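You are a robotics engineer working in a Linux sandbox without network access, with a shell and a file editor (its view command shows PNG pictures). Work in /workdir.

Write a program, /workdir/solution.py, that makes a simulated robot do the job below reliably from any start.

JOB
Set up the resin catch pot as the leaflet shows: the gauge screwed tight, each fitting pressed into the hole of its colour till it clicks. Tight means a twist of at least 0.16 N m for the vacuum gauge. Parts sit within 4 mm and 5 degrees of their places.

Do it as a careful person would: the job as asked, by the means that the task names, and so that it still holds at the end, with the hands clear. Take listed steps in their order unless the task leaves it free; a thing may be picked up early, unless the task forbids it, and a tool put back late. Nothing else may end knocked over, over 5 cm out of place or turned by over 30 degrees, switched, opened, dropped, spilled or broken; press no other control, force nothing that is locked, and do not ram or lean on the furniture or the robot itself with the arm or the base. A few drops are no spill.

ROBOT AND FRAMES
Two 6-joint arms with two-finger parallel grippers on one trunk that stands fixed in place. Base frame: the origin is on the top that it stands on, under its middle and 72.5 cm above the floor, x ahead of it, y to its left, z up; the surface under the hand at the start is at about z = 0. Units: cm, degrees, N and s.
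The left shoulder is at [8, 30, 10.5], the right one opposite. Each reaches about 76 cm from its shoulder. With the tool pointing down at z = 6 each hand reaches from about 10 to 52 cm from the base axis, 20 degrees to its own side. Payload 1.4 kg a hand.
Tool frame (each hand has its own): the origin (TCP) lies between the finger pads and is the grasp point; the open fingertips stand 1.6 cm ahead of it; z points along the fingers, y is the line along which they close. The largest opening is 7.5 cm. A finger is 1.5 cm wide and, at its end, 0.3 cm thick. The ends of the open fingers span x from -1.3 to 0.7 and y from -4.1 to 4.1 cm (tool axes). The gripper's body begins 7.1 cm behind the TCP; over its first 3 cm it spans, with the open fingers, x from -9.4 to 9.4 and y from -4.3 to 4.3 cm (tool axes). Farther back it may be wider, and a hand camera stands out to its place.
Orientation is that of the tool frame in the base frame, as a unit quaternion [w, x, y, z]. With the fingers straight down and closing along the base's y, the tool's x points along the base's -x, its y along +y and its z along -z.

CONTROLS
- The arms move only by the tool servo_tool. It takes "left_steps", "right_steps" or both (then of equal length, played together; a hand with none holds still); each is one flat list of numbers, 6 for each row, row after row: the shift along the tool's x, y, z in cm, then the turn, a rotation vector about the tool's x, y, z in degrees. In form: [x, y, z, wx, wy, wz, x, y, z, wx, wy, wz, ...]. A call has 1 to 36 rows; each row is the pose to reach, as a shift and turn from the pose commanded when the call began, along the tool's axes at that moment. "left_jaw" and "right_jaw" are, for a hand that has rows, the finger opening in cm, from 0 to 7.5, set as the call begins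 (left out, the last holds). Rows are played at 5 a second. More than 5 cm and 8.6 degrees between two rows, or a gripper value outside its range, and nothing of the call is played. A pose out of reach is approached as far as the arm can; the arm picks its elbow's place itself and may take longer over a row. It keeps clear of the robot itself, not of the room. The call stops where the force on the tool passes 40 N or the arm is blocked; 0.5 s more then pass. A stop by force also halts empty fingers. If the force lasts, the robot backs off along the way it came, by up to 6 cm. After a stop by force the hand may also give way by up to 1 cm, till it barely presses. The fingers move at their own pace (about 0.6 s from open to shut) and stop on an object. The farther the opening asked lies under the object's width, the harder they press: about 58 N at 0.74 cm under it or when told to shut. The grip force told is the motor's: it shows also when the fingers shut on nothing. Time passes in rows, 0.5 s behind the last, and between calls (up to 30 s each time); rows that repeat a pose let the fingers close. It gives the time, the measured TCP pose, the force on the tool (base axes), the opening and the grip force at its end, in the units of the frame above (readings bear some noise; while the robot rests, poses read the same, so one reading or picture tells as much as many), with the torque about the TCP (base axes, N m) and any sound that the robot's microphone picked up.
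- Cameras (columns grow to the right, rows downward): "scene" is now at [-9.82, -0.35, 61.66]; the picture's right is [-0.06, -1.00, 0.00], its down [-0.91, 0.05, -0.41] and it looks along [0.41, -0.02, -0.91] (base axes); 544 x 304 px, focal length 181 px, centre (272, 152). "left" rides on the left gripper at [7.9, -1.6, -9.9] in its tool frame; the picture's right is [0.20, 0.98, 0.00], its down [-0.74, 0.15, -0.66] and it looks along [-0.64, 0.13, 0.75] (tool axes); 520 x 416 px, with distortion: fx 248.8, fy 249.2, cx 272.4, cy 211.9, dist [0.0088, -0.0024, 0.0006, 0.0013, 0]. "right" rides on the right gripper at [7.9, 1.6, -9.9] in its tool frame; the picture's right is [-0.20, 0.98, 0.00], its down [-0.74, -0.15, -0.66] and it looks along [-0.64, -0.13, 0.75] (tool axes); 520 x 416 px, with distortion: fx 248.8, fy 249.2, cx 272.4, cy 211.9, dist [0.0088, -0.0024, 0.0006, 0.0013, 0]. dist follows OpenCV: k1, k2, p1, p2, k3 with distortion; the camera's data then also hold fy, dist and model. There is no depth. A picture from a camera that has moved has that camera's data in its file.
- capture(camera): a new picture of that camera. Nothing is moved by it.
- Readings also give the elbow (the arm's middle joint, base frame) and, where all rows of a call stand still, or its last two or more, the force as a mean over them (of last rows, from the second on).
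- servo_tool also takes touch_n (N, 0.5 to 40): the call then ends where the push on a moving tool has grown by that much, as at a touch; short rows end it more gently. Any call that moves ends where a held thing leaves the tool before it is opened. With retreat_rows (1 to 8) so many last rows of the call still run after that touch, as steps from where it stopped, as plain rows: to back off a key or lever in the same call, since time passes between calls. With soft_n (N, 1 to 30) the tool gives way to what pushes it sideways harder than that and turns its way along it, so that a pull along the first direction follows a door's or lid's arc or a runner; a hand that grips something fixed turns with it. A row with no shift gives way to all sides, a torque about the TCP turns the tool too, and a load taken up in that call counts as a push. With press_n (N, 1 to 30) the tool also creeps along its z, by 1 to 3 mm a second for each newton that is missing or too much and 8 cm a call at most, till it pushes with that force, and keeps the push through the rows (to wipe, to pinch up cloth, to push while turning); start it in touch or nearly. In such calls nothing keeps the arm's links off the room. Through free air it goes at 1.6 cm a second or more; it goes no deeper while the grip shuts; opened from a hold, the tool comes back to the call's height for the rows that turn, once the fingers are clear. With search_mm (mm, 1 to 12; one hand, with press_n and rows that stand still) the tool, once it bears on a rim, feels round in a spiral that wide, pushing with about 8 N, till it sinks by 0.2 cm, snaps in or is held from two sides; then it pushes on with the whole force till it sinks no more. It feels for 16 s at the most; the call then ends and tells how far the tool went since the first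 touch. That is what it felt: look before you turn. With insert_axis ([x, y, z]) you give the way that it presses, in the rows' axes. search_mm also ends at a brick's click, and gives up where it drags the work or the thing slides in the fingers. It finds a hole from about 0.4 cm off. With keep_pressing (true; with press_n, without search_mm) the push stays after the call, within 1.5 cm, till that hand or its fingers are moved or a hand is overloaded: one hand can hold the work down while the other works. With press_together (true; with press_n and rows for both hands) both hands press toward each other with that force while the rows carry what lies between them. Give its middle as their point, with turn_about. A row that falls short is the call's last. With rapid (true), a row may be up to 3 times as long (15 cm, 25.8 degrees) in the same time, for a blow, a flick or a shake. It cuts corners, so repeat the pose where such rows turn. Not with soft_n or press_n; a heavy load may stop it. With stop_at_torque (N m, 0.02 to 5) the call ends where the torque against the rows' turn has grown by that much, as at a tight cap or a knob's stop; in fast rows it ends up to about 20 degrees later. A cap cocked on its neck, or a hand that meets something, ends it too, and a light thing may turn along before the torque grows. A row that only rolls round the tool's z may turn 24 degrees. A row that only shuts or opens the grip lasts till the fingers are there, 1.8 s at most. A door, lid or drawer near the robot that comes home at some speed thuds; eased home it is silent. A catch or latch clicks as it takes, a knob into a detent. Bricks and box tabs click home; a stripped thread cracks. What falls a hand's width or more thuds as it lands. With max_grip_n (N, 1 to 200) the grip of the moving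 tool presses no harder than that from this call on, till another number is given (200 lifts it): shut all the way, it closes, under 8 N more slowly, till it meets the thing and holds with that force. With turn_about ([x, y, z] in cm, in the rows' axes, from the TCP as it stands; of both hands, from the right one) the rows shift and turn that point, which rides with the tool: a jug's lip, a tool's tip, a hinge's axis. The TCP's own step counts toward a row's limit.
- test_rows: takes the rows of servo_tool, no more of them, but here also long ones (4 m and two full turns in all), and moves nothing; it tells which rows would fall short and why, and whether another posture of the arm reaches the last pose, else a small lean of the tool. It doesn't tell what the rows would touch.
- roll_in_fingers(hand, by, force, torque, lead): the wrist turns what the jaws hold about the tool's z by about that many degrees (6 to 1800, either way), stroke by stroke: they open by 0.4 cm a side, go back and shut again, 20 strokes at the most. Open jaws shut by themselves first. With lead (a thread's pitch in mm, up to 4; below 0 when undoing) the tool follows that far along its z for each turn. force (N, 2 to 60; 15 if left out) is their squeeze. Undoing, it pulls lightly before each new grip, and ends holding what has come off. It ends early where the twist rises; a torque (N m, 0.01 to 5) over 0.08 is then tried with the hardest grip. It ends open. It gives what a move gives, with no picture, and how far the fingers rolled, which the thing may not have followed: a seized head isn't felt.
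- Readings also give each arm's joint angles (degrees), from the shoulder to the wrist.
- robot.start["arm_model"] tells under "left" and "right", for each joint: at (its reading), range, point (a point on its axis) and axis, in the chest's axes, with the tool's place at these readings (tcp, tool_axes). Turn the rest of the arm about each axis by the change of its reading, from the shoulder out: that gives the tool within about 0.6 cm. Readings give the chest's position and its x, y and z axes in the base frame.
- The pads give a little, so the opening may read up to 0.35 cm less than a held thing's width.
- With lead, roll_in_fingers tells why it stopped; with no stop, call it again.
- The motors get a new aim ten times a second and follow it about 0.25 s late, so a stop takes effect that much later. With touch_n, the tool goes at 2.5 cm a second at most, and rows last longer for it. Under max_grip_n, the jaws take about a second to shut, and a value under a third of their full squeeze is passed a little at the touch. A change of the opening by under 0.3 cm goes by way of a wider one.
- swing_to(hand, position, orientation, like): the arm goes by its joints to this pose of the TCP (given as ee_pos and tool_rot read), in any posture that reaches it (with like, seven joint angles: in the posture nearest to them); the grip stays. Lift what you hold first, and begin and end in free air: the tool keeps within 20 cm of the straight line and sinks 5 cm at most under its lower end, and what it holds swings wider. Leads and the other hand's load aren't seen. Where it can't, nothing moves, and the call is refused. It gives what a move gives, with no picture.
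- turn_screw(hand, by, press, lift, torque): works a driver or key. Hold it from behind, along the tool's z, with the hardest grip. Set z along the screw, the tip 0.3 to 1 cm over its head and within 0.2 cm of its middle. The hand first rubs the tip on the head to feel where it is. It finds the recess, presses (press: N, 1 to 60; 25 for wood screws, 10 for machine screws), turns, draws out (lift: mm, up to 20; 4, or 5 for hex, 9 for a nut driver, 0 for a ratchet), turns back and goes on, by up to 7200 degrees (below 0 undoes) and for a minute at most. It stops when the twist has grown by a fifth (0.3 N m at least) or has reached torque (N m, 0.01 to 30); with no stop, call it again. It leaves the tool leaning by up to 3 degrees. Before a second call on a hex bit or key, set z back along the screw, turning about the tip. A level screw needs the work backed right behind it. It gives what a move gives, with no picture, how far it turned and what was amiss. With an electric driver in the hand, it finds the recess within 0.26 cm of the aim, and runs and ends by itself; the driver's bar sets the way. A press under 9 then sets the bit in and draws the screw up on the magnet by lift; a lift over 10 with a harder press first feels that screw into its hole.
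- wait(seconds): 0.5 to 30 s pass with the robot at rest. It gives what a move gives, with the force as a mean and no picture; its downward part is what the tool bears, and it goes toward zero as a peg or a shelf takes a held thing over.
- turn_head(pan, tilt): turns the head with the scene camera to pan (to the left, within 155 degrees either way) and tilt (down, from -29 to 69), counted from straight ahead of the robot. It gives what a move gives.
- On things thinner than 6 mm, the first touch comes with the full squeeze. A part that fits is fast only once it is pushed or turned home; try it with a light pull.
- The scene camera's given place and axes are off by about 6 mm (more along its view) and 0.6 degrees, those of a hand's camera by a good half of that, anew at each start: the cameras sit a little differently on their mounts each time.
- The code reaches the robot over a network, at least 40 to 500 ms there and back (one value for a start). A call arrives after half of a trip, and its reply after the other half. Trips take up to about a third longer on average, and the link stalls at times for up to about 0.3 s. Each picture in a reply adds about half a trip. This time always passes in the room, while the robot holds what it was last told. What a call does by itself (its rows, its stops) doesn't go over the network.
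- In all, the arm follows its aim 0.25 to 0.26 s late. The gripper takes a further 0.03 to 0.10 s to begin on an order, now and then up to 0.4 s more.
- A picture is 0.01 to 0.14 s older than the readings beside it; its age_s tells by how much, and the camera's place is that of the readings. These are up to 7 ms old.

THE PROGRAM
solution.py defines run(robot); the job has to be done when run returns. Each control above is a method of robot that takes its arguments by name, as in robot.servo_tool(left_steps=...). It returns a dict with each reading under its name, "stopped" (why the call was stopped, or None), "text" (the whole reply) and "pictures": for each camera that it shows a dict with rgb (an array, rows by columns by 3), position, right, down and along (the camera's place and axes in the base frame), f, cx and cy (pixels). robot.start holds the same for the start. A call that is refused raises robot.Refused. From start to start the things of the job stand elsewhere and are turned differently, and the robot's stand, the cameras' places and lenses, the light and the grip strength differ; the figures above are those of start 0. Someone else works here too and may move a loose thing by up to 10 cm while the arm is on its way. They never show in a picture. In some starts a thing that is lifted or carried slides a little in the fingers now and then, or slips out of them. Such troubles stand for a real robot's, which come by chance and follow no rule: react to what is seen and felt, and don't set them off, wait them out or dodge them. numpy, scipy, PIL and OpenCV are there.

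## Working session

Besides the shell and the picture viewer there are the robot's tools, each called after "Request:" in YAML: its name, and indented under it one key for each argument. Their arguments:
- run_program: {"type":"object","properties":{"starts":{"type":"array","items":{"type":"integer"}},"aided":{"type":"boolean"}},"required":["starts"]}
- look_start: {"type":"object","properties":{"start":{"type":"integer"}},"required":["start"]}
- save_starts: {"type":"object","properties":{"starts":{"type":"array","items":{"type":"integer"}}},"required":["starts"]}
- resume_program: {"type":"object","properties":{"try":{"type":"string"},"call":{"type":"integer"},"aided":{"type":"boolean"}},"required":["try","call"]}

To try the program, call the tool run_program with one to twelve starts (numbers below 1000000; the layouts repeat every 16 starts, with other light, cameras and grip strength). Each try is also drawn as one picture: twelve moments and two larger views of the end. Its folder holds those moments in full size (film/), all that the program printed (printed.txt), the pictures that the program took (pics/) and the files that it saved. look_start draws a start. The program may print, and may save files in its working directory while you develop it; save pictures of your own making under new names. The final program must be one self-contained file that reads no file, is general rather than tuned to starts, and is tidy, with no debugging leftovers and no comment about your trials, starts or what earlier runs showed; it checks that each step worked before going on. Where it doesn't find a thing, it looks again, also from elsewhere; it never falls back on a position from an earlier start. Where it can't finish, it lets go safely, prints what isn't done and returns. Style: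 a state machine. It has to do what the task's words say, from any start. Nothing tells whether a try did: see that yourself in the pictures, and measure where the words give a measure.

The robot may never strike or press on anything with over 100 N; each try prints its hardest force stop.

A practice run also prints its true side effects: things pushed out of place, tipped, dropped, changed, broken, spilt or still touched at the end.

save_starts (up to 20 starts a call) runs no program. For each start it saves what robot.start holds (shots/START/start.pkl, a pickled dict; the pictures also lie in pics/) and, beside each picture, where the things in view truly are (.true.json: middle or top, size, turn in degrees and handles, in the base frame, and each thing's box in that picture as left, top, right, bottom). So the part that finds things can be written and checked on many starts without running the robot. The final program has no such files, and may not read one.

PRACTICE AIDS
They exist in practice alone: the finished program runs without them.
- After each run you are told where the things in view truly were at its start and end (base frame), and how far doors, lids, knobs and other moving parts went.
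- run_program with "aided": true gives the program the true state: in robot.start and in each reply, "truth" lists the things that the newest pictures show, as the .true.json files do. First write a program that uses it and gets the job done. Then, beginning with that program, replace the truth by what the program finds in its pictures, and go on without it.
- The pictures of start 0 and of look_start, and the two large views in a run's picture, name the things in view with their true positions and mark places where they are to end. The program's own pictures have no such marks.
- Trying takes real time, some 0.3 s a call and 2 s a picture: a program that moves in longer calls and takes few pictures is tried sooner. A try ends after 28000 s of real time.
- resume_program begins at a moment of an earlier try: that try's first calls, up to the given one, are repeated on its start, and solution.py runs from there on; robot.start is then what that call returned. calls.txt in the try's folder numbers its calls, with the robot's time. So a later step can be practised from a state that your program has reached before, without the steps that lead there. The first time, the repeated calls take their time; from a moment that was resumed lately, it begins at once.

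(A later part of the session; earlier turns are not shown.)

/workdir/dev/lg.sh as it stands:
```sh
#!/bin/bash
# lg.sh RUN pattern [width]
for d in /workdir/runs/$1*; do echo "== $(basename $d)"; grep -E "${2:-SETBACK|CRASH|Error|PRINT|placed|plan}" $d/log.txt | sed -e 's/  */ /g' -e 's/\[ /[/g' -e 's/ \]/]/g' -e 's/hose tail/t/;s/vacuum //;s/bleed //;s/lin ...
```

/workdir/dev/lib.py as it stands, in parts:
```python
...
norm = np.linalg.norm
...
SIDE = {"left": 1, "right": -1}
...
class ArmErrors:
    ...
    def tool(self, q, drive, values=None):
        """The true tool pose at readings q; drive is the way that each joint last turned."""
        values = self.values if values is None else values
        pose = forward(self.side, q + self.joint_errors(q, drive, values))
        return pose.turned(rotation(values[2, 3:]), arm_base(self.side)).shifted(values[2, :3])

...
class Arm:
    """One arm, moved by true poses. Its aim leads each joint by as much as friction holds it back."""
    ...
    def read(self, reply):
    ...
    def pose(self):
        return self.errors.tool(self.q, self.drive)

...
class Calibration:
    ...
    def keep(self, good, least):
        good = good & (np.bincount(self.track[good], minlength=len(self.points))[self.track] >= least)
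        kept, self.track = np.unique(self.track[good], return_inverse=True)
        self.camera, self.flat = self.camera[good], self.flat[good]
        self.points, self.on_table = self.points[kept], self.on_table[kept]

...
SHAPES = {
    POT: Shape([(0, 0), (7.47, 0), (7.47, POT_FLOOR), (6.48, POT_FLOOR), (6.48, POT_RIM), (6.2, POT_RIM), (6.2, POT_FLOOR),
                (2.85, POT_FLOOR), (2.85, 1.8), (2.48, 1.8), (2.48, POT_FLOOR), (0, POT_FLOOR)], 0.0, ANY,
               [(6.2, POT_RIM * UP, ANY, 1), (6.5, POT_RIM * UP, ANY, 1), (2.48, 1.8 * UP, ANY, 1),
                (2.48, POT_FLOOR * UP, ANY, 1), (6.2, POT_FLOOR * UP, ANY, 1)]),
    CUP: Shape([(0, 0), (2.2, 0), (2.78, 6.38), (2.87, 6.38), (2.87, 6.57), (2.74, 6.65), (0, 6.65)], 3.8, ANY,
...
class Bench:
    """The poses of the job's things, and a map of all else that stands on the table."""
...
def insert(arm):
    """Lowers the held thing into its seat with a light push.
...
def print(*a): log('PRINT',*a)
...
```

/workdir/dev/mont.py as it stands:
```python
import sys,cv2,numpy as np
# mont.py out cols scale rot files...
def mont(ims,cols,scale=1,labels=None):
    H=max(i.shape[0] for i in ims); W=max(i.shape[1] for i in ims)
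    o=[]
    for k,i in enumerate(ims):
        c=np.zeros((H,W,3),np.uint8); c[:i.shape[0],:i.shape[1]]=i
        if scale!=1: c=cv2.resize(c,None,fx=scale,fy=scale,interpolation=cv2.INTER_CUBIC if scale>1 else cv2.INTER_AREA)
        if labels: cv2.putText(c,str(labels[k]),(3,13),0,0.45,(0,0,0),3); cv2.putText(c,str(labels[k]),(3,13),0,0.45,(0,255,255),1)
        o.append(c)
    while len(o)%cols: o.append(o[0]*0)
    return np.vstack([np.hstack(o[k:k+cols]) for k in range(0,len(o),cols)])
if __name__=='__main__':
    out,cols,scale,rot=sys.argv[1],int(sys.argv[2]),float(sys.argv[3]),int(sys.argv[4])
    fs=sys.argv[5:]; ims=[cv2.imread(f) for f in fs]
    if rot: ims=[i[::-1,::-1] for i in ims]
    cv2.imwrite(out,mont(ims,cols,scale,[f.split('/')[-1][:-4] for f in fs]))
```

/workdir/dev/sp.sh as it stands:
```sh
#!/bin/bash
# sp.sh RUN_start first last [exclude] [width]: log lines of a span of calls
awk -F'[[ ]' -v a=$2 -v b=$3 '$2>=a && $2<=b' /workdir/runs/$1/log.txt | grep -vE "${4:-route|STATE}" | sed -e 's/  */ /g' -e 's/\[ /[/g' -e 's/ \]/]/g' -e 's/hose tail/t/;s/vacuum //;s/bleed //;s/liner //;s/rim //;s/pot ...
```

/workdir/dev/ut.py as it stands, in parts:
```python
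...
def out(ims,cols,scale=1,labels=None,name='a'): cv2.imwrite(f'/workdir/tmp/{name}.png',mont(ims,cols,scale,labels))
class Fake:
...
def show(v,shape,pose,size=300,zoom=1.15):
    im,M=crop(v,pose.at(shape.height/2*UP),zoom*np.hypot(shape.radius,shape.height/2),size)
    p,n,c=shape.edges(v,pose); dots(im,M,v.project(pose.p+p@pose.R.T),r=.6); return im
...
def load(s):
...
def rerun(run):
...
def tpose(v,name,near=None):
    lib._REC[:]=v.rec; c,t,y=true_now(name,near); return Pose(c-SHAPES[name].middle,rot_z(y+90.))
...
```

```bash
cd /workdir; dev/lg.sh 019 'SETBACK|CRASH|PRINT|plan .*(valve|tail|gauge)|skew|heard|REFUSED' 120
```

```text
== 019_start1
[10 20s] SETBACK the cup is not where it was
[84 150s] SETBACK the lid is not where it was
[119 203s] plan gauge right lean 40.0 bite 0.0 cost 7.93 home
[266 501s] skew 0.83 0.35 1084.0 | TRUE [-0.1 0. -0.01] tilt 0 yaw 0 sup -176
[268 503s] plan valve left lean 47.5 bite 0.3 cost 11.41 (array([27., -6., 0.]), array([0., 0., 1.]))
[290 538s] plan valve left lean 15.0 bite 0.8 cost 5.12 home
[356 640s] SETBACK the valve does not go into its place
[376 676s] plan valve right lean 32.5 bite 0.3 cost 6.22 home
[427 757s] REPLY servo_tool None ['heard: snap']
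[431 762s] SETBACK the lid is not where it was
[440 778s] plan valve right lean 35.0 bite 0.3 cost 7.46 home
[461 819s] SETBACK the right arm was stopped: stopped in row 5 (right hand): the arm was blocked; the commanded pose is 
[468 827s] plan valve left lean 22.5 bite 0.0 cost 12.29 home
[486 862s] SETBACK the valve does not click
[491 870s] plan valve right lean 35.0 bite 0.3 cost 12.06 home
[510 908s] SETBACK the right arm was stopped: stopped in row 5 (right hand): the arm was blocked; the commanded pose is 
[517 916s] plan valve left lean 15.0 bite 0.8 cost 13.73 home
[542 960s] plan blue t right lean 35.0 bite 0.8 cost 7.82 home
[576 1018s] REPLY servo_tool None ['heard: snap', 'stops so far: 2']
[581 1023s] plan red t right lean 32.5 bite 0.3 cost 12.4 (array([20., 1., 0.]), array([0., 0., 1.]))
[603 1056s] plan red t left lean 25.0 bite 0.3 cost 6.86 home
[625 1096s] REPLY servo_tool None ['heard: snap', 'stops so far: 2']
== 019_start10
[88 169s] SETBACK the seal is not where it was
[163 282s] plan gauge right lean -135.0 bite 0.8 cost 11.62 (array([26., -4., 3.]), array([-0.85, 0.49, -0.21]))
[191 340s] plan gauge right lean 27.5 bite 0.0 cost 4.33 home
[317 593s] skew 1.44 0.34 1087.0 | TRUE [-0.1 -0. -0.01] tilt 0 yaw -2 sup -123
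[319 595s] plan valve left lean 22.5 bite 0.0 cost 7.29 home
[359 653s] REPLY servo_tool None ['heard: snap']
[364 658s] plan blue t right lean 22.5 bite 0.3 cost 4.0 home
[384 689s] REPLY servo_tool None ['heard: snap']
[389 694s] plan red t left lean 47.5 bite 0.3 cost 10.33 (array([27., -8., 0.]), array([0., 0., 1.]))
[414 735s] plan red t left lean 20.0 bite 0.3 cost 4.8 home
[435 765s] REPLY servo_tool None ['heard: snap']
== 019_start12
[144 250s] plan gauge right lean 20.0 bite 0.0 cost 6.94 (array([20., -6., 0.]), array([0., 0., 1.]))
[165 280s] plan gauge left lean 17.5 bite 0.0 cost 1.55 home
[295 526s] skew 1.3 0.3 1094.0 | TRUE [0.1 -0.2 -0.01] tilt 0 yaw -1 sup 91
[297 528s] plan valve left lean -135.0 bite 0.8 cost 20.31 (array([22., -5., 2.]), array([-0.85, -0.49, -0.21]))
[325 582s] plan valve right lean -32.5 bite 0.3 cost 9.93 (array([20., -6., 0.]), array([0., 0., 1.]))
[345 613s] plan valve left lean 22.5 bite 0.3 cost 3.44 home
[370 652s] REPLY servo_tool None ['heard: snap']
[375 657s] plan blue t left lean 15.0 bite 0.8 cost 4.96 home
[396 686s] REPLY servo_tool None ['heard: snap']
[401 691s] plan red t right lean 40.0 bite 0.3 cost 9.79 (array([20., 8., 0.]), array([0., 0., 1.]))
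[424 724s] plan red t left lean 12.5 bite 0.8 cost 4.27 home
[445 757s] REPLY servo_tool None ['heard: snap']
== 019_start13
[124 252s] plan gauge right lean 112.5 bite 0.3 cost 11.28 (array([17., -7., 3.]), array([0.85, 0.49, -0.21]))
[130 273s] SETBACK the gauge is not where it was
[140 290s] plan gauge right lean 100.0 bite 0.3 cost 10.67 (array([17., -7., 3.]), array([0.85, 0.49, -0.21]))
[166 352s] plan gauge left lean 22.5 bite 0.3 cost 3.51 home
[314 658s] skew 1.43 0.38 1087.0 | TRUE [0.1 0.2 -0.01] tilt 0 yaw -2 sup 16
[316 660s] plan valve right lean 27.5 bite 0.0 cost 9.66 (array([20., 2., 0.]), array([0., 0., 1.]))
[336 695s] plan valve left lean 22.5 bite 0.3 cost 4.35 home
[339 707s] SETBACK the valve is not where it was
[349 728s] SETBACK there is no way to take the valve
[352 742s] SETBACK there is no way to take the valve
[354 751s] SETBACK there is no way to take the valve
[356 761s] SETBACK there is no way to take the valve
[358 771s] SETBACK there is no way to take the valve
[360 781s] plan blue t left lean 35.0 bite 0.3 cost 10.78 home
[382 819s] REPLY servo_tool None ['heard: snap']
[387 824s] plan red t right lean 27.5 bite 0.3 cost 9.66 (array([19., -2., 0.]), array([0., 0., 1.]))
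[408 862s] plan red t left lean 22.5 bite 0.3 cost 4.11 home
[449 936s] REPLY servo_tool None ['heard: snap']
[461 955s] PRINT Not done: the valve.
== 019_start2
[127 240s] SETBACK the seal does not go into its place
[187 346s] SETBACK the lid is not where it was
[224 411s] plan gauge right lean 17.5 bite 0.0 cost 3.94 home
[283 506s] SETBACK the right arm cannot reach that far
[302 538s] plan gauge left lean 35.0 bite 0.0 cost 5.82 home
[441 822s] skew 3.1 0.31 1092.0 | TRUE [0.2 -0. -0.01] tilt 0 yaw -4 sup -28
[454 846s] skew 0.15 0.31 1100.0 | TRUE [0.1 -0.1 -0.01] tilt 0 yaw -1 sup -28
[456 848s] plan valve left lean 22.5 bite 0.0 cost 5.43 home
[486 896s] REPLY servo_tool None ['heard: snap']
[491 901s] plan blue t right lean 27.5 bite 0.3 cost 5.06 home
[551 1001s] SETBACK the blue t does not go into its place
[570 1033s] plan blue t right lean 27.5 bite 0.3 cost 6.09 home
[634 1134s] REPLY servo_tool None ['heard: snap']
[639 1139s] plan red t right lean 92.5 bite 0.8 cost 18.76 (array([19., -12., 1.]), array([0.5 , 0.87, 0.]))
[665 1194s] plan red t left lean -45.0 bite 0.8 cost 12.22 (array([27., -8., 0.]), array([0., 0., 1.]))
[686 1238s] plan red t left lean 22.5 bite 0.3 cost 4.28 home
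[716 1287s] SETBACK the red t does not click
[721 1294s] plan red t left lean 27.5 bite 0.8 cost 8.16 home
[739 1321s] SETBACK the red t does not click
[744 1328s] plan red t left lean 27.5 bite 0.8 cost 12.28 home
[762 1354s] SETBACK the red t does not click
[767 1362s] plan red t left lean 27.5 bite 0.8 cost 16.52 home
[784 1388s] SETBACK the red t does not click
[789 1395s] plan red t right lean 17.5 bite 0.8 cost 11.75 home
[792 1408s] SETBACK the red t is not where it was
[807 1441s] PRINT Not done: the red t.
== 019_start7
[63 92s] REPLY servo_tool stopped in row 10 (left hand): the held thing left the tool; the commanded pose is now the mea
[63 92s] SETBACK the lid is not where it was
[87 135s] SETBACK the lid is not where it was
[121 190s] plan gauge left lean 47.5 bite 0.0 cost 6.87 (array([27., -1., 0.]), array([0., 0., 1.]))
[142 220s] plan gauge left lean 17.5 bite 0.0 cost 1.55 home
[271 464s] skew 1.48 0.32 1091.0 | TRUE [-0. -0.1 -0.01] tilt 0 yaw -1 sup -110
[273 466s] plan valve left lean 22.5 bite 0.3 cost 8.65 home
[299 509s] REPLY servo_tool None ['heard: snap']
[304 514s] plan blue t right lean 27.5 bite 0.3 cost 4.6 home
[331 556s] REPLY servo_tool None ['heard: snap']
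[336 561s] plan red t left lean 17.5 bite 0.8 cost 5.27 home
[356 596s] REPLY servo_tool None ['heard: snap']
[360 601s] SETBACK the red t is not where it was
[378 632s] plan red t left lean 30.0 bite 0.8 cost 7.63 home
[383 644s] SETBACK the red t is not where it was
[401 679s] plan red t left lean 30.0 bite 0.8 cost 7.74 home
[406 690s] SETBACK the red t is not where it was
[424 725s] plan red t left lean 30.0 bite 0.8 cost 7.65 home
[435 744s] SETBACK the lid is not where it was
[436 746s] REPLY servo_tool None ['heard: pop']
[464 789s] plan red t left lean 25.0 bite 0.3 cost 4.88 home
[506 849s] REPLY servo_tool None ['heard: snap']
```

```bash
cd /workdir && dev/sp.sh 019_start7 345 384 'route|settle|identify' 150; echo; dev/sp.sh 019_start1 420 441 'route|settle|identify' 150
```

```text
346 in hand red t [-.07 -.04 .02] [.06 .55 -.02] [.94] .9 | true-mine [-.06 .03 .06] tilt 0/1
346 STATE place red t
348 in hand red t [-.04 . .04] [-.03 .51 .01] [.96] .9 | true-mine [-.06 .3 .09] tilt 1/1
348 sight lid [-.14 -.27 .02] [-.01 -.01 -.21] [.88] | true-mine [.08 .28 .14] tilt 0/0
350 in hand red t [-.01 .01 .02] [-.09 .22 .03] [.83] .9 | true-mine [-.02 .21 -.02] tilt 1/0
350 sight lid [.07 .01 .07] [-.03 -.1 -.03] [.89 .88] | true-mine [.01 .27 .08] tilt 0/0
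354 in hand red t [.02 . -.02] [-.01 -.19 .] [.57] .9 | true-mine [-.07 .23 .07] tilt 2/3
354 sight lid [-.03 .1 -.02] [-.04 -. .09] [.84 .85] | true-mine [.04 .17 .1] tilt 0/0
354 down red t [.03 -.01 .2] [-1.1 .8 1.3] | TRUE [.08 -.01 .2] tilt 2 yaw 70 sup -111
354 STATE press red t
356 REPLY servo_tool None ['heard: snap']
356 press 5 [-.03 .03 -.24] [-4.6 1.1 3.6] | TRUE [.08 -.01 .] tilt 3 yaw 70 sup -111
356 STATE release red t
360 sight lid [.01 .01 .01] [.02 -.02 .02] [.87] | true-mine [.04 .16 .08] tilt 0/0
360 sight red t [-.04 . -.4] [.01 -.15 -.] [.43] | true-mine [.02 .15 .45] tilt 0/0
360 sight red t [-.05 .02 -.54] [. -.11 -.] [.44] | true-mine [.03 .14 .6] tilt 0/0
360 SETBACK the red t is not where it was
360 STATE recover red t
362 STATE choose red t
363 moved? {'atch pot': .72, 'ose tail': .83}
363 STATE search red t
377 found red t .84 [38.64 20.37 8.92] | true-mine [-.05 -.03 .03] tilt 0/0
377 STATE choose red t
378 moved? {'atch pot': .8, 'ose tail': .85}
378 STATE pick red t
378 plan red t left lean 30.0 bite .8 cost 7.63 home
380 sight red t [-.09 .15 .02] [-. .01 .] [.47] | true-mine [.04 -.19 .01] tilt 0/0
383 sight red t [-.04 .09 .02] [-.01 .01 .] [.42 .47] | true-mine [.08 -.28 -.01] tilt 0/0
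383 sight red t [-.03 .09 .02] [-. -. .] [.41] | true-mine [.07 -.28 -.01] tilt 0/0
383 SETBACK the red t is not where it was
383 STATE recover red t

423 in hand valve [-. -.02 -.02] [.02 .32 -.01] [.77] 2.01 | true-mine [-.1 -.15 .19] tilt 1/1
423 sight lid [.07 -.06 -.07] [-.13 .04 -.07] [.61 .58] | true-mine [-.04 -.13 .2] tilt 0/0
423 down valve [.07 .06 .76] [-2.9 -2. 1.2] | TRUE [. .07 .8] tilt 1 yaw 117 sup -175
423 STATE press valve
425 press 5 [-.04 -.16 -1.2] [-.8 . 8.1] | TRUE [. .07 .4] tilt 1 yaw 117 sup -175
426 press 8 [-.08 -.19 -1.29] [-5.4 -4.9 3.6] | TRUE [. .07 .4] tilt 1 yaw 117 sup -175
427 REPLY servo_tool None ['heard: snap']
427 press 11 [-.04 -.16 -1.81] [-2. -1. 12.9] | TRUE [. .07 .] tilt 2 yaw 117 sup -175
427 STATE release valve
431 sight lid [-.04 .24 .02] [-.03 .01 -3.05] [.13] | true-mine [.01 -.37 .18] tilt 0/0
431 sight lid [.45 .85 -.03] [.04 . 7.88] [.17] | true-mine [-.49 -.97 .23] tilt 0/0
431 sight lid [.39 .54 -.05] [-.01 .03 -12.42] [.13] | true-mine [-.43 -.67 .25] tilt 0/0
431 sight lid [.46 .53 .01] [.03 -.01 27.22] [.14] | true-mine [-.49 -.65 .18] tilt 0/0
431 sight lid [.35 .53 -.06] [-. .01 -43.37] [.11] | true-mine [-.39 -.65 .25] tilt 0/0
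431 SETBACK the lid is not where it was
431 STATE recover valve
432 STATE choose valve
433 moved? {'atch pot': .81, 'ose tail': nan}
433 STATE search valve
439 found pot .87 [40.06 14.71 .14] | true-mine [.1 .09 -.07] tilt 0/0
439 STATE choose valve
440 moved? {'atch pot': .76, 'ose tail': .97}
440 STATE pick valve
440 plan valve right lean 35.0 bite .3 cost 7.46 home
```

```bash
cd /workdir && export OMP_NUM_THREADS=1 OPENBLAS_NUM_THREADS=1 && cat > dev/pv.py <<'E'
# pv.py cols scale RUN:i,j RUN:k ... raw pictures
from ut import *
ims=[];L=[]
for a in sys.argv[3:]:
    r,idx=a.split(':'); rec=pickle.load(open('/workdir/runs/'+r+'/rec.pkl','rb'))[1]
    for i in map(int,idx.split(',')):
        (c,p),=rec[i-1][2]['pictures'].items(); im=np.array(p['rgb'])[...,::-1]
        ims.append(cv2.resize(im if c=='scene' else im[::-1,::-1].copy(),(520,416))); L.append(f'{r[4:]}:{i}')
out(ims,int(sys.argv[1]),float(sys.argv[2]),L)
E
python3 dev/pv.py 3 1 019_start7:360,383 019_start1:431 019_start13:339 019_start2:792,716
```

```text
(no output)
```

View /workdir/tmp/a.png

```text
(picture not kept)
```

```bash
cd /workdir && export OMP_NUM_THREADS=1 OPENBLAS_NUM_THREADS=1; cat dev/tr.py; dev/sp.sh 019_start13 316 352 'route|settle' 150; python3 dev/tr.py 019_start13 330 340 'bleed valve' | cut -c1-200
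```

```text
# tr.py RUN first last names... : trace of joints, force and truth by call
import sys; sys.path.insert(0,'/workdir/dev')
from ut import *
run=glob.glob('/workdir/runs/'+sys.argv[1])[0]; a,b=int(sys.argv[2]),int(sys.argv[3]); names=sys.argv[4:]
start,rec=pickle.load(open(run+'/rec.pkl','rb')); K=pickle.load(open(run+'/keep.pkl','rb'))
B=Bench(); arms={s:Arm(Fake(start),s,B) for s in SIDE}
for x,v in zip(arms.values(),K['values']): x.errors.values=v
side='left'
for i,(n,k,d) in enumerate(rec[:b],1):
    if isinstance(d,str): continue
    side='left' if 'left_steps' in k else 'right' if 'right_steps' in k else side
    if 'time_s' in d: [x.read(d) for x in arms.values()]
    if i>=a:
        x=arms[side]; T=[(t['name'].split()[-1],t['centre'],t['tilt'],t['yaw']) for t in d.get('truth',[]) if any(t['name'].endswith(m) for m in names)]
        print(i,n[:5],*(( side[0],x.pose.p,x.q.round(1),x.force,x.width) if n!='capture' else ()),*[' '.join(map(str,t)) for t in T])
316 moved? {'atch pot': .77, 'ed valve': .87, 'ose tail': 1.0}
316 STATE pick valve
316 plan valve right lean 27.5 bite .0 cost 9.66 (array([20., 2., .]), array([., ., 1.]))
319 sight valve [-.04 .02 -.02] [-.01 .03 -.] [.92] | true-mine [-.07 -.07 .07] tilt 0/0
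322 sight valve [.06 -.02 -.04] [-.01 .05 -.] [.9 .92] | true-mine [-.13 -.06 .11] tilt 0/0
323 grip 2.04 52.4
325 in hand valve [-.01 -.03 .05] [.02 .32 -.01] [.86] 2.04 | true-mine [-.13 -.1 -.08] tilt 0/0
325 STATE relay valve
328 in hand valve [-. -.01 .01] [-.01 .27 .] [.85] 2.04 | true-mine [.01 .01 .01] tilt 0/0
335 sight valve [.08 -.06 -.02] [-.03 .03 -.] [.92] | true-mine [-.19 .03 .07] tilt 0/0
335 STATE choose valve
336 moved? {'atch pot': .82, 'ed valve': nan, 'ose tail': nan}
336 STATE pick valve
336 plan valve left lean 22.5 bite .3 cost 4.35 home
339 sight valve [.04 -.13 .01] [. -. -.] [.01] | true-mine [9.54 -1.42 .06] tilt 180/0
339 sight valve [.15 -.84 -.01] [-. -.01 .] [.01] | true-mine [9.43 -.71 .08] tilt 180/0
339 SETBACK the valve is not where it was
339 STATE recover valve
341 STATE choose valve
342 moved? {'atch pot': nan, 'ed valve': nan, 'ose tail': 1.0}
342 STATE search valve
348 identify valve [29.91 .85 1.69] [. . -1.] [.94 .92 .81] [.45 .54 .91]
348 found valve .91 [29.91 .85 3.44] | true-mine [-.05 -.06 .11] tilt 180/180
348 STATE choose valve
349 moved? {'atch pot': .78, 'ed valve': nan, 'ose tail': 1.0}
349 STATE pick valve
349 SETBACK there is no way to take the valve
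349 STATE recover valve
351 STATE choose valve
352 moved? {'atch pot': .75, 'ed valve': nan, 'ose tail': 1.0}
352 STATE pick valve
352 SETBACK there is no way to take the valve
352 STATE recover valve
330 servo r [20.16  2.3   3.29] [ 66.3   5.4  31.  -64.    4.2   7.4] [-1.  -1.6  0.3] 2.04 valve [19.1, 2.5, 1.9] 0 -60.0
331 servo r [20.15  2.26  3.1 ] [ 66.3   5.7  31.  -64.    4.1   7.4] [-0.8 -1.7  3.4] 2.04 valve [19.1, 2.5, 1.8] 0 -60.0
332 servo r [20.15  2.28  3.14] [ 66.4   5.7  30.9 -64.    4.1   7.4] [-0.2  0.4  0. ] 2.04 valve [19.1, 2.5, 1.8] 0 -60.0
333 servo r [20.16  2.29  3.14] [ 66.3   5.7  30.9 -64.    4.2   7.4] [-1.  -1.9 -0.4] 3.33 valve [19.1, 2.5, 1.8] 0 -60.0
334 servo r [20.33  2.42  8.16] [ 65.9   2.2  22.9 -53.2   4.3   7.9] [-0.8  1.  -2.4] 3.33 valve [19.1, 2.5, 1.8] 0 -60.0
335 captu valve [19.1, 2.5, 1.8] 0 -60.0
336 captu valve [19.1, 2.5, 1.8] 0 -60.0
337 servo r [ 23.77 -50.23  23.33] [-48.2 -19.8  10.  -25.9  -0.3   0.1] [ 0.8  0.5 -2.7] 3.33 valve [19.1, 2.5, 1.8] 0 -60.0
338 servo l [20.29  2.84  7.7 ] [-61.6  -2.8  28.6 -45.2   1.5   1.1] [1.2 0.5 1.8] 4.37 valve [29.3, 0.7, 2.0] 167 -136.0
339 captu valve [28.9, 1.1, 1.8] 180 -136.0
340 servo l [20.24  2.81  7.72] [-61.5  -2.9  28.7 -45.3   1.2   1.1] [ 1.2 -1.7  0.2] 4.37 valve [28.9, 1.1, 1.8] 180 -136.0
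```

```bash
cd /workdir && dev/sp.sh 019_start2 694 740 'route|STATE' 150
```

```text
694 grip .92 52.0
696 in hand red t [-.05 -.05 -.05] [.02 . -.] [.91] .92 | true-mine [.01 .17 -.06] tilt 0/0
698 in hand red t [-.01 . .05] [-.18 .16 .07] [.86] .92 | true-mine [-.14 -.02 .04] tilt 0/0
698 sight lid [.34 .16 .06] [.05 -.02 .49] [.97] | true-mine [-.14 -.1 .1] tilt 0/0
700 in hand red t [-.04 .01 .04] [.03 .7 -.01] [.75] .92 | true-mine [.02 .06 .05] tilt 1/1
700 sight lid [-.15 -.13 -.02] [-.06 .06 -.24] [.89 .9] | true-mine [.01 .03 .12] tilt 0/0
700 settle [-.2 .1 -.24 -.28 -.57 -.22] [.56 -1.29 .92 -.93 -1.06 -.94]
701 settle [-.15 .17 -.01 -.25 -.12 .06] [-.21 -1.36 1.16 -1.14 .95 .86]
702 settle [-.06 .01 .01 -.62 -.33 .11] [-. -1.08 -.19 1.03 -1. .09]
705 in hand red t [.02 .06 -.31] [-.11 -.05 .04] [.62] .92 | true-mine [-. -.07 .32] tilt 6/6
705 sight lid [.02 .02 .] [-. .03 .03] [.95 .86] | true-mine [-.01 .02 .12] tilt 0/0
705 down red t [.04 .13 -.12] [-1.4 1.6 .2] | TRUE [.14 -.16 .1] tilt 6 yaw 120 sup -29
707 press 5 [-.06 -.04 -.12] [.2 2.1 4.4] | TRUE [.14 -.16 .] tilt 6 yaw 120 sup -29
708 press 8 [-.06 -.02 -.17] [-.4 1.3 8.] | TRUE [.14 -.16 .] tilt 6 yaw 120 sup -29
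709 press 11 [-.09 -.06 -.23] [-.1 3.5 10.1] | TRUE [.14 -.16 .] tilt 6 yaw 120 sup -29
710 press 14 [-.08 -.09 -.35] [-1.3 2.8 13.5] | TRUE [.14 -.16 .] tilt 6 yaw 120 sup -29
711 press 17 [-.1 -.09 -.39] [-1.3 2.6 17.3] | TRUE [.14 -.16 .] tilt 6 yaw 120 sup -29
712 press 20 [-.1 -.09 -.39] [-2.5 1.8 19.2] | TRUE [.14 -.16 .] tilt 6 yaw 120 sup -29
713 press 23 [-.1 -.12 -.41] [-1.1 4.5 21.8] | TRUE [.14 -.16 .] tilt 6 yaw 120 sup -29
714 press 26 [-.12 -.06 -.47] [-.8 2.5 23.3] | TRUE [.14 -.16 .] tilt 6 yaw 120 sup -29
715 press 29 [-.11 -.1 -.47] [-.8 3.3 25.] | TRUE [.14 -.26 .] tilt 7 yaw 120 sup -29
716 in hand red t [.01 -.01 -.08] [.01 -.19 -.] [.69] .92 | true-mine [.11 -.12 .76] tilt 7/8
716 sight lid [-.4 .07 -.16] [.34 .11 .03] [.84] | true-mine [.39 -.04 .28] tilt 0/0
716 SETBACK the red t does not click
721 moved? {'atch pot': .93}
721 plan red t left lean 27.5 bite .8 cost 8.16 home
723 sight red t [.14 .35 .04] [-.01 .01 .] [.54] | true-mine [-.22 -.23 .42] tilt 0/7
724 settle [-.04 .28 -.02 .31 .02 -.16] [.43 -1.13 1.05 -.9 -.84 -1.11]
726 sight red t [-.03 .03 .1] [-.04 .01 .] [.52 .59] | true-mine [-.18 -.26 .32] tilt 0/7
726 settle [-.12 .24 .05 .1 .15 -.18] [.32 -1.1 .76 -.74 -.08 -.29]
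727 settle [.01 -.03 .08 -.54 -.22 -.14] [-.04 -1. -.24 .97 -.86 .07]
728 grip .92 52.3
730 press 5 [-.01 -.01 -.15] [. 1.9 5.] | TRUE [-.09 -.14 .] tilt 6 yaw 123 sup -30
731 press 8 [-.01 -.07 -.16] [-1.3 2.6 9.4] | TRUE [-.09 -.14 .] tilt 6 yaw 123 sup -30
732 press 11 [-.07 -.07 -.25] [-.3 1.2 14.2] | TRUE [-.09 -.14 .] tilt 7 yaw 123 sup -30
733 press 14 [-.02 -.11 -.33] [. . 16.6] | TRUE [-.09 -.24 .] tilt 7 yaw 123 sup -30
734 press 17 [-.07 -.11 -.37] [.3 1.3 18.] | TRUE [-.09 -.24 .] tilt 7 yaw 123 sup -30
735 press 20 [-.09 -.09 -.43] [.4 1.9 21.6] | TRUE [-.09 -.24 .] tilt 7 yaw 123 sup -30
736 press 23 [-.12 -.08 -.46] [-2.1 1.2 22.4] | TRUE [-.09 -.24 .] tilt 7 yaw 123 sup -30
737 press 26 [-.14 .01 -.57] [-1.5 2.9 24.4] | TRUE [.01 -.24 .] tilt 7 yaw 123 sup -30
738 press 29 [-.13 -.05 -.55] [-.9 3.5 26.] | TRUE [.01 -.24 .] tilt 7 yaw 123 sup -30
739 in hand red t [. -.03 -.15] [-. -.12 .] [.71] .92 | true-mine [.1 -.13 .88] tilt 7/9
739 sight lid [-.02 .08 -.09] [.29 .11 -.54] [.85] | true-mine [.51 -.11 .37] tilt 0/1
739 SETBACK the red t does not click
```

```bash
cd /workdir && export OMP_NUM_THREADS=1 OPENBLAS_NUM_THREADS=1; cat > dev/tr2.py <<'E'
# tr2.py RUN first last name : as tr.py, but only the thing nearest to the hand
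import sys; sys.path.insert(0,'/workdir/dev')
from ut import *
run=glob.glob('/workdir/runs/'+sys.argv[1])[0]; a,b=int(sys.argv[2]),int(sys.argv[3]); names=sys.argv[4:]
start,rec=pickle.load(open(run+'/rec.pkl','rb')); K=pickle.load(open(run+'/keep.pkl','rb')); r,o=K['frame']
B=Bench(); arms={s:Arm(Fake(start),s,B) for s in SIDE}
for x,v in zip(arms.values(),K['values']): x.errors.values=v
side='left'
def C(t): z=r*(t['centre'][0]+1j*t['centre'][1])+o; return np.array([z.real,z.imag,t['centre'][2]])
for i,(n,k,d) in enumerate(rec[:b],1):
    if isinstance(d,str): continue
    side='left' if 'left_steps' in k else 'right' if 'right_steps' in k else side
    if 'time_s' in d: [x.read(d) for x in arms.values()]
    if i>=a and n!='capture':
        x=arms[side]; s=''
        for m in names:
            T=[t for t in d.get('truth',[]) if t['name'].endswith(m)]
            if T: t=min(T,key=lambda t:norm(C(t)-x.pose.p)); s+=f" {m} {C(t)} {t['tilt']}"
        print(' '.join(f"{i} {side[0]} {x.pose.p} {x.q.round(1)} {x.force} {x.width}{s} {'SNAP' if 'snap' in d['text'] else ''}".split()).replace('[ ','[').replace(' ]',']'))
E
python3 dev/tr2.py 019_start2 699 708 tail lid; python3 dev/tr2.py 019_start2 715 720 tail lid; echo; dev/sp.sh 019_start1 296 330 'route|STATE|sight' 150;  python3 dev/tr2.py 019_start1 303 322 valve lid
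```

```text
699 l [13.33 14.23 15.15] [-67.8 -27.7 28.4 -15. 15.4 51.9] [-1.2 -3.4 2.3] 0.92 tail [13.69 14.12 13.1] 1 lid [17.97 12.57 10.] 0
701 l [13.26 14.17 14.91] [-68.9 -27.9 29.1 -15.6 16. 52.5] [2.3 -2.8 2.9] 0.92 tail [13.58 14.02 12.8] 1 lid [17.97 12.57 10.] 0
702 l [13.18 14.31 14.89] [-68.9 -27.9 29.1 -15.2 15.9 52.4] [1.5 -1. -0.5] 0.92 tail [13.49 14.23 12.8] 1 lid [17.97 12.57 10.] 0
703 l [13.33 14.06 13.67] [-69. -23.4 29.2 -15.1 16.1 52.5] [-0.1 1.5 0.3] 0.92 tail [13.58 14.02 11.6] 5 lid [17.97 12.57 10.] 0
704 l [13.3 13.99 13.39] [-69. -22.4 29.2 -15.1 15.9 52.5] [-1.4 1.6 0.2] 0.92 tail [13.58 14.02 11.3] 6 lid [17.97 12.57 10.] 0
706 l [13.33 14. 13.41] [-69. -22.5 29.2 -15.1 16. 52.5] [0. 0.4 -0.2] 0.92 tail [13.58 14.02 11.3] 6 lid [17.97 12.57 10.] 0
707 l [13.27 13.96 13.29] [-69.2 -22.1 29.2 -15.1 16. 52.6] [0.2 2.1 4.4] 0.92 tail [13.58 14.02 11.2] 6 lid [17.97 12.57 10.] 0
708 l [13.28 13.97 13.24] [-68.9 -22. 29.2 -15.1 16. 52.5] [-0.4 1.3 8.] 0.92 tail [13.58 14.02 11.2] 6 lid [17.97 12.57 10.] 0
715 l [13.22 13.9 12.94] [-69.1 -20.6 29.1 -14.9 15.8 52.7] [-0.8 3.3 25.] 0.92 tail [13.58 13.92 11.2] 7 lid [17.97 12.57 10.] 0
717 l [13.28 13.89 13.3] [-69.2 -21.3 28.7 -14.7 16. 52.5] [0.2 1.4 5.1] 0.92 tail [13.58 14.02 11.2] 7 lid [17.97 12.57 10.] 0
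718 l [13.29 13.88 13.33] [-69.2 -21.3 28.7 -14.7 16.1 52.5] [-0.2 0.9 1.6] 0.92 tail [13.58 14.02 11.2] 7 lid [17.97 12.57 10.] 0
719 l [13.29 13.88 13.34] [-69.2 -21.3 28.6 -14.7 16.1 52.5] [0.6 0.9 -0.8] 2.12 tail [13.49 14.13 11.3] 0 lid [17.97 12.57 10.] 0
720 l [13.36 13.78 18.45] [-68.5 -19. 15.3 -4. 16.1 51.9] [-0.7 1.6 -3.] 2.12 tail [13.49 14.13 11.3] 0 lid [17.97 12.57 10.] 0

296 grip 2.08 52.9
298 in hand valve [.02 .05 .13] [-.05 .6 .01] [.93] 2.08 | true-mine [.06 .02 -.09] tilt 0/1
300 in hand valve [-.02 .02 .03] [.02 .53 -.01] [.95] 2.08 | true-mine [.06 -.08 -.07] tilt 1/1
302 in hand valve [-.01 .01 .01] [.01 .26 -.] [.79] 2.08 | true-mine [.08 -.04 -.08] tilt 1/0
302 settle [-.03 -.19 -.37 -.32 -.07 -.08] [.2 -1.95 .89 -1.38 -1.11 .82]
303 settle [-.14 -.05 -.23 -.1 .05 .] [.24 -2.2 1.57 -1.72 -1.35 .01]
304 settle [-.08 -.05 -.13 -.22 -.29 .02] [.03 1.28 -.02 .94 -1.4 .01]
305 settle [-.08 .2 -.18 .51 -.21 .17] [-.06 -2.19 1.49 -1.52 -.99 -.]
306 settle [-.02 .05 -.12 .08 -.46 .1] [.01 1.24 -.01 .92 .9 -.01]
309 in hand valve [.01 .03 .01] [-.03 .32 .01] [.73] 2.08 | true-mine [.09 -.09 -.05] tilt 1/2
309 down valve [-.07 .1 .96] [-3.4 1.9 1.7] | TRUE [.08 -.02 .8] tilt 1 yaw 87 sup -176
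311 settle [.07 -.07 -.12 -.3 -.72 .09] [.03 -1.86 -.29 -.03 .01 -.05]
312 settle [-.18 .06 -.12 .05 -.07 .09] [-.03 -2.3 1.52 -1.5 -.04 .]
313 settle [-.08 . -.13 .04 -.09 .09] [-.01 -2.33 1.52 -1.58 -.03 -.]
314 settle [.21 -.16 .12 -.47 -1. .08] [. 1.02 -.16 .45 -.03 .]
315 settle [.11 -.06 .03 -.17 -.63 .12] [.05 -1.89 -.4 -1.38 -1.01 -.]
316 settle [-.07 .01 .04 -.05 -.28 .1] [.01 -.39 -.24 -1.13 -.13 -.01]
319 in hand valve [. -.01 -.01] [-.01 -.19 .01] [.69] 2.08 | true-mine [.04 -.04 -.03] tilt 1/1
319 down valve [-.03 .07 .85] [-1.1 .5 4.4] | TRUE [-.02 -.02 .7] tilt 1 yaw 87 sup -176
321 settle [.16 -.21 .05 .01 -.28 .1] [.04 -2.09 .75 -.05 -.04 -.01]
322 settle [.04 -.11 .03 .19 -.12 .12] [.03 -.48 -.06 -1.58 -1.18 -.]
323 settle [-.09 -. .01 .42 .13 .1] [.02 -.37 -.21 -1.33 -1.29 -.1]
324 settle [.18 -.17 .03 .11 -.39 .08] [-.06 -.35 -.24 .56 -1.16 .]
325 settle [.03 -.07 .04 .26 -.13 .1] [.12 -.43 -.22 -1.39 -1.34 .]
328 in hand valve [.01 -. -.01] [-.04 -.09 .01] [.67] 2.08 | true-mine [.06 .01 -.06] tilt 1/1
328 down valve [.02 .04 .86] [-.8 -.1 4.5] | TRUE [. .07 .7] tilt 1 yaw 86 sup -175
330 settle [-.19 .15 .08 .22 -.07 .11] [-. -2.18 -.23 -.05 -.04 -.1]
303 l [40.3 10.04 14.8] [-27.5 24.2 -20.5 -16.1 -8.4 -28.4] [3.7 -1.1 1.3] 2.08 valve [40.53 9.98 12.4] 1 lid [40.05 14.69 10.] 0
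304 l [40.26 10.03 14.7] [-27.6 24.5 -20.7 -15.8 -8.5 -28.4] [-2.9 0.9 -1.2] 2.08 valve [40.43 9.98 12.3] 1 lid [40.05 14.69 10.] 0
305 l [40.26 9.84 14.75] [-27.5 24.2 -20.5 -16.3 -9.1 -28.4] [5. -1.5 2.7] 2.08 valve [40.52 9.68 12.4] 2 lid [40.05 14.69 10.] 0
306 l [40.21 9.95 14.69] [-27.5 24.4 -20.7 -15.9 -8.7 -28.4] [-2.9 0.4 -1.5] 2.08 valve [40.43 9.78 12.3] 1 lid [40.05 14.69 10.] 0
307 l [40.25 9.95 13.86] [-27.5 25.8 -20.8 -15.6 -8.7 -28.4] [-3.5 1.5 1.] 2.08 valve [40.43 9.88 11.5] 1 lid [40.05 14.69 10.] 0
308 l [40.28 9.95 13.83] [-27.5 25.9 -20.9 -15.6 -8.6 -28.3] [-3.4 1.9 1.7] 2.08 valve [40.43 9.88 11.5] 1 lid [40.05 14.69 10.] 0
310 l [40.26 9.97 13.87] [-27.5 25.7 -20.8 -15.7 -8.6 -28.4] [-1.3 0.1 -1.9] 2.08 valve [40.43 9.88 11.5] 1 lid [40.05 14.69 10.] 0
311 l [40.16 10. 14.66] [-27.4 24.4 -20.6 -15.8 -8.7 -28.4] [1.7 -1.6 -0.1] 2.08 valve [40.33 9.88 12.2] 1 lid [40.05 14.69 10.] 0
312 l [40.37 9.91 14.66] [-27.4 24.2 -20.2 -16.7 -8.7 -28.4] [5.3 -2.9 2.5] 2.08 valve [40.63 9.78 12.3] 1 lid [40.05 14.69 10.] 0
313 l [40.27 9.97 14.67] [-27.4 23.9 -19.8 -16.8 -8.7 -28.4] [5.2 -1.5 2.] 2.08 valve [40.53 9.88 12.3] 1 lid [40.05 14.69 10.] 0
314 l [40.05 10.1 14.42] [-27.4 24.3 -19.9 -16. -8.7 -28.4] [-5.4 1.5 -1.8] 2.08 valve [40.23 9.99 12.1] 1 lid [40.05 14.69 10.] 0
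315 l [40.12 10.03 14.51] [-27.4 24.1 -19.7 -16.4 -8.8 -28.4] [0.9 -0.3 -1.2] 2.08 valve [40.33 9.98 12.1] 1 lid [40.05 14.69 10.] 0
316 l [40.27 9.96 14.51] [-27.5 24.1 -19.7 -16.8 -8.7 -28.4] [-0.6 -0.3 0.6] 2.08 valve [40.53 9.88 12.1] 1 lid [40.05 14.69 10.] 0
317 l [40.33 9.93 13.78] [-27.5 25.4 -20. -16.5 -8.7 -28.3] [-4.8 2. 0.] 2.08 valve [40.43 9.88 11.4] 1 lid [40.15 14.69 10.] 0
318 l [40.33 9.96 13.72] [-27.5 25.4 -20. -16.6 -8.6 -28.3] [-1.1 0.5 4.4] 2.08 valve [40.43 9.88 11.4] 1 lid [40.15 14.69 10.] 0
320 l [40.34 9.96 13.78] [-27.4 25.3 -19.9 -16.6 -8.7 -28.4] [-3. 0.4 -2.5] 2.08 valve [40.43 9.88 11.4] 1 lid [40.15 14.69 10.] 0
321 l [40.23 10.01 14.49] [-27.4 24.1 -19.7 -16.7 -8.7 -28.4] [2.4 -2.2 -1.3] 2.08 valve [40.43 9.88 12.1] 1 lid [40.15 14.69 10.] 0
322 l [40.34 9.92 14.51] [-27.4 24.2 -19.9 -16.9 -8.8 -28.4] [-1.8 -0.5 -1.3] 2.08 valve [40.53 9.88 12.1] 1 lid [40.15 14.69 10.] 0
```

```bash
cd /workdir && export OMP_NUM_THREADS=1 OPENBLAS_NUM_THREADS=1; python3 dev/tr2.py 019_start1 421 431 valve lid; python3 dev/tr2.py 019_start1 450 462 valve lid; cat > dev/ov.py <<'E'
# ov.py name size RUN:i,j ... overlay of a thing at its true pose
from ut import *
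name=[n for n in SHAPES if sys.argv[1] in n][0]; ims=[];L=[]
for a in sys.argv[3:]:
    r,idx=a.split(':'); arms,V,b=rerun(r); b.things={}
    for i in map(int,idx.split(',')):
        v=V[i]; ims.append(show(v,SHAPES[name],tpose(v,name,v.tool.p),int(sys.argv[2]))); L.append(f'{r[4:]}:{i}')
out(ims,3,1,L)
E
python3 dev/ov.py 'lid' 500 019_start1:423,431,302
```

```text
421 r [40.73 9.96 13.54] [46.4 45.1 -49. -27.3 20.7 29.1] [0. -0.7 2.5] 2.01 valve [40.73 10.07 11.7] 0 lid [40.26 14.79 10.] 0
422 r [40.68 9.87 13.21] [46.4 45.2 -48.6 -27.3 20.6 29.1] [-2.9 -2. 1.2] 2.01 valve [40.63 10.08 11.5] 1 lid [40.26 14.79 10.] 0
424 r [40.77 10.04 14.07] [46.5 44.9 -49.7 -27. 20.7 29.1] [-3.3 -2.8 -2.1] 2.01 valve [40.84 10.17 12.1] 0 lid [40.26 14.79 10.] 0
425 r [40.74 9.88 12.86] [46.5 45.4 -48.2 -27.7 20.4 29.1] [-0.8 0. 8.1] 2.01 valve [40.63 10.08 11.1] 1 lid [40.26 14.79 10.] 0
426 r [40.69 9.85 12.77] [46.5 46. -49.3 -26.7 20.5 29.1] [-5.4 -4.9 3.6] 2.01 valve [40.63 10.08 11.1] 1 lid [40.26 14.79 10.] 0
427 r [40.73 9.88 12.26] [46.4 46.4 -48.8 -27.1 20.5 29.1] [-2. -1. 12.9] 2.01 valve [40.63 10.08 10.7] 2 lid [40.26 14.79 10.] 0 SNAP
428 r [40.73 9.91 12.87] [46.3 46.4 -50.2 -26.2 20.6 29.1] [-4.8 -3.2 -3.9] 2.01 valve [40.63 10.08 11.] 2 lid [40.26 14.79 10.1] 1
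429 r [40.75 9.94 12.91] [46.4 46.6 -50.6 -26. 20.6 29.1] [1.8 1.9 0.5] 3.32 valve [40.63 9.98 10.7] 1 lid [40.26 14.79 10.] 0
430 r [40.8 10.02 14.78] [46.3 53.1 -67.4 -15.4 20.7 29.1] [-2.7 -4. -1.8] 3.32 valve [40.63 9.98 10.7] 1 lid [40.26 14.79 10.] 0
450 r [40.85 9.99 12.62] [45.9 40.4 -37.6 -36.6 22.6 29.2] [-2.3 -2. 0.2] 4.43 valve [40.63 9.98 10.7] 1 lid [40.26 14.79 10.] 0
451 r [40.84 10. 12.57] [45.9 40.4 -37.5 -36.6 22.6 29.2] [-5.9 -5.3 1.6] 2.05 valve [40.73 9.97 10.7] 2 lid [40.26 14.79 10.] 0
452 r [40.84 9.99 12.71] [45.9 40.3 -37.7 -36.5 22.6 29.2] [-2.6 -1.1 -2.8] 2.05 valve [40.73 9.97 10.7] 2 lid [40.26 14.79 10.] 0
453 r [40.87 10. 12.48] [45.9 40.6 -37.7 -36.5 22.6 29.2] [2.3 1.6 12.1] 2.05 valve [40.73 9.97 10.7] 2 lid [40.26 14.79 10.] 0
454 r [40.84 9.95 12.36] [45.9 40.7 -37.6 -36.4 22.5 29.2] [2. 0.9 12.6] 2.05 valve [40.73 9.97 10.7] 2 lid [40.26 14.79 10.] 0
455 r [40.87 9.94 12.3] [45.9 40.7 -37.6 -36.5 22.4 29.2] [1.7 1.1 16.6] 2.05 valve [40.73 9.97 10.7] 2 lid [40.26 14.79 10.] 0
456 r [40.85 9.95 12.23] [46. 40.9 -37.7 -36.3 22.5 29.2] [-0.4 -1.1 16.1] 2.05 valve [40.73 9.97 10.7] 2 lid [40.26 14.79 10.] 0
457 r [40.75 9.81 11.93] [45.9 40.9 -37.2 -36.3 22.4 29.3] [-0.2 0.5 20.] 2.05 valve [40.73 9.97 10.7] 2 lid [40.26 14.79 10.] 0
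458 r [40.73 9.84 11.99] [45.9 40.9 -37.4 -36.1 22.5 29.3] [-3.1 -2.4 18.4] 2.05 valve [40.73 9.97 10.7] 2 lid [40.26 14.79 10.] 0
459 r [40.67 9.73 11.7] [45.9 41. -37. -36.1 22.4 29.3] [0.1 1. 24.5] 2.05 valve [40.73 9.97 10.7] 2 lid [40.26 14.79 10.] 0
460 r [40.61 9.73 11.33] [46. 41.5 -37.2 -35.9 22.5 29.3] [-3. -3.5 23.] 2.05 valve [40.73 10.07 10.7] 2 lid [40.26 14.79 10.] 0
461 r [40.83 9.98 12.54] [46. 40.6 -37.8 -36.3 22.6 29.2] [-1.8 -0.5 3.] 2.05 valve [40.73 10.07 10.7] 2 lid [40.26 14.79 10.] 0
462 r [40.82 10.01 12.57] [46. 40.6 -37.8 -36.4 22.7 29.2] [-1.3 -1.7 2.1] 2.05 valve [40.73 10.07 10.7] 2 lid [40.26 14.79 10.] 0
```

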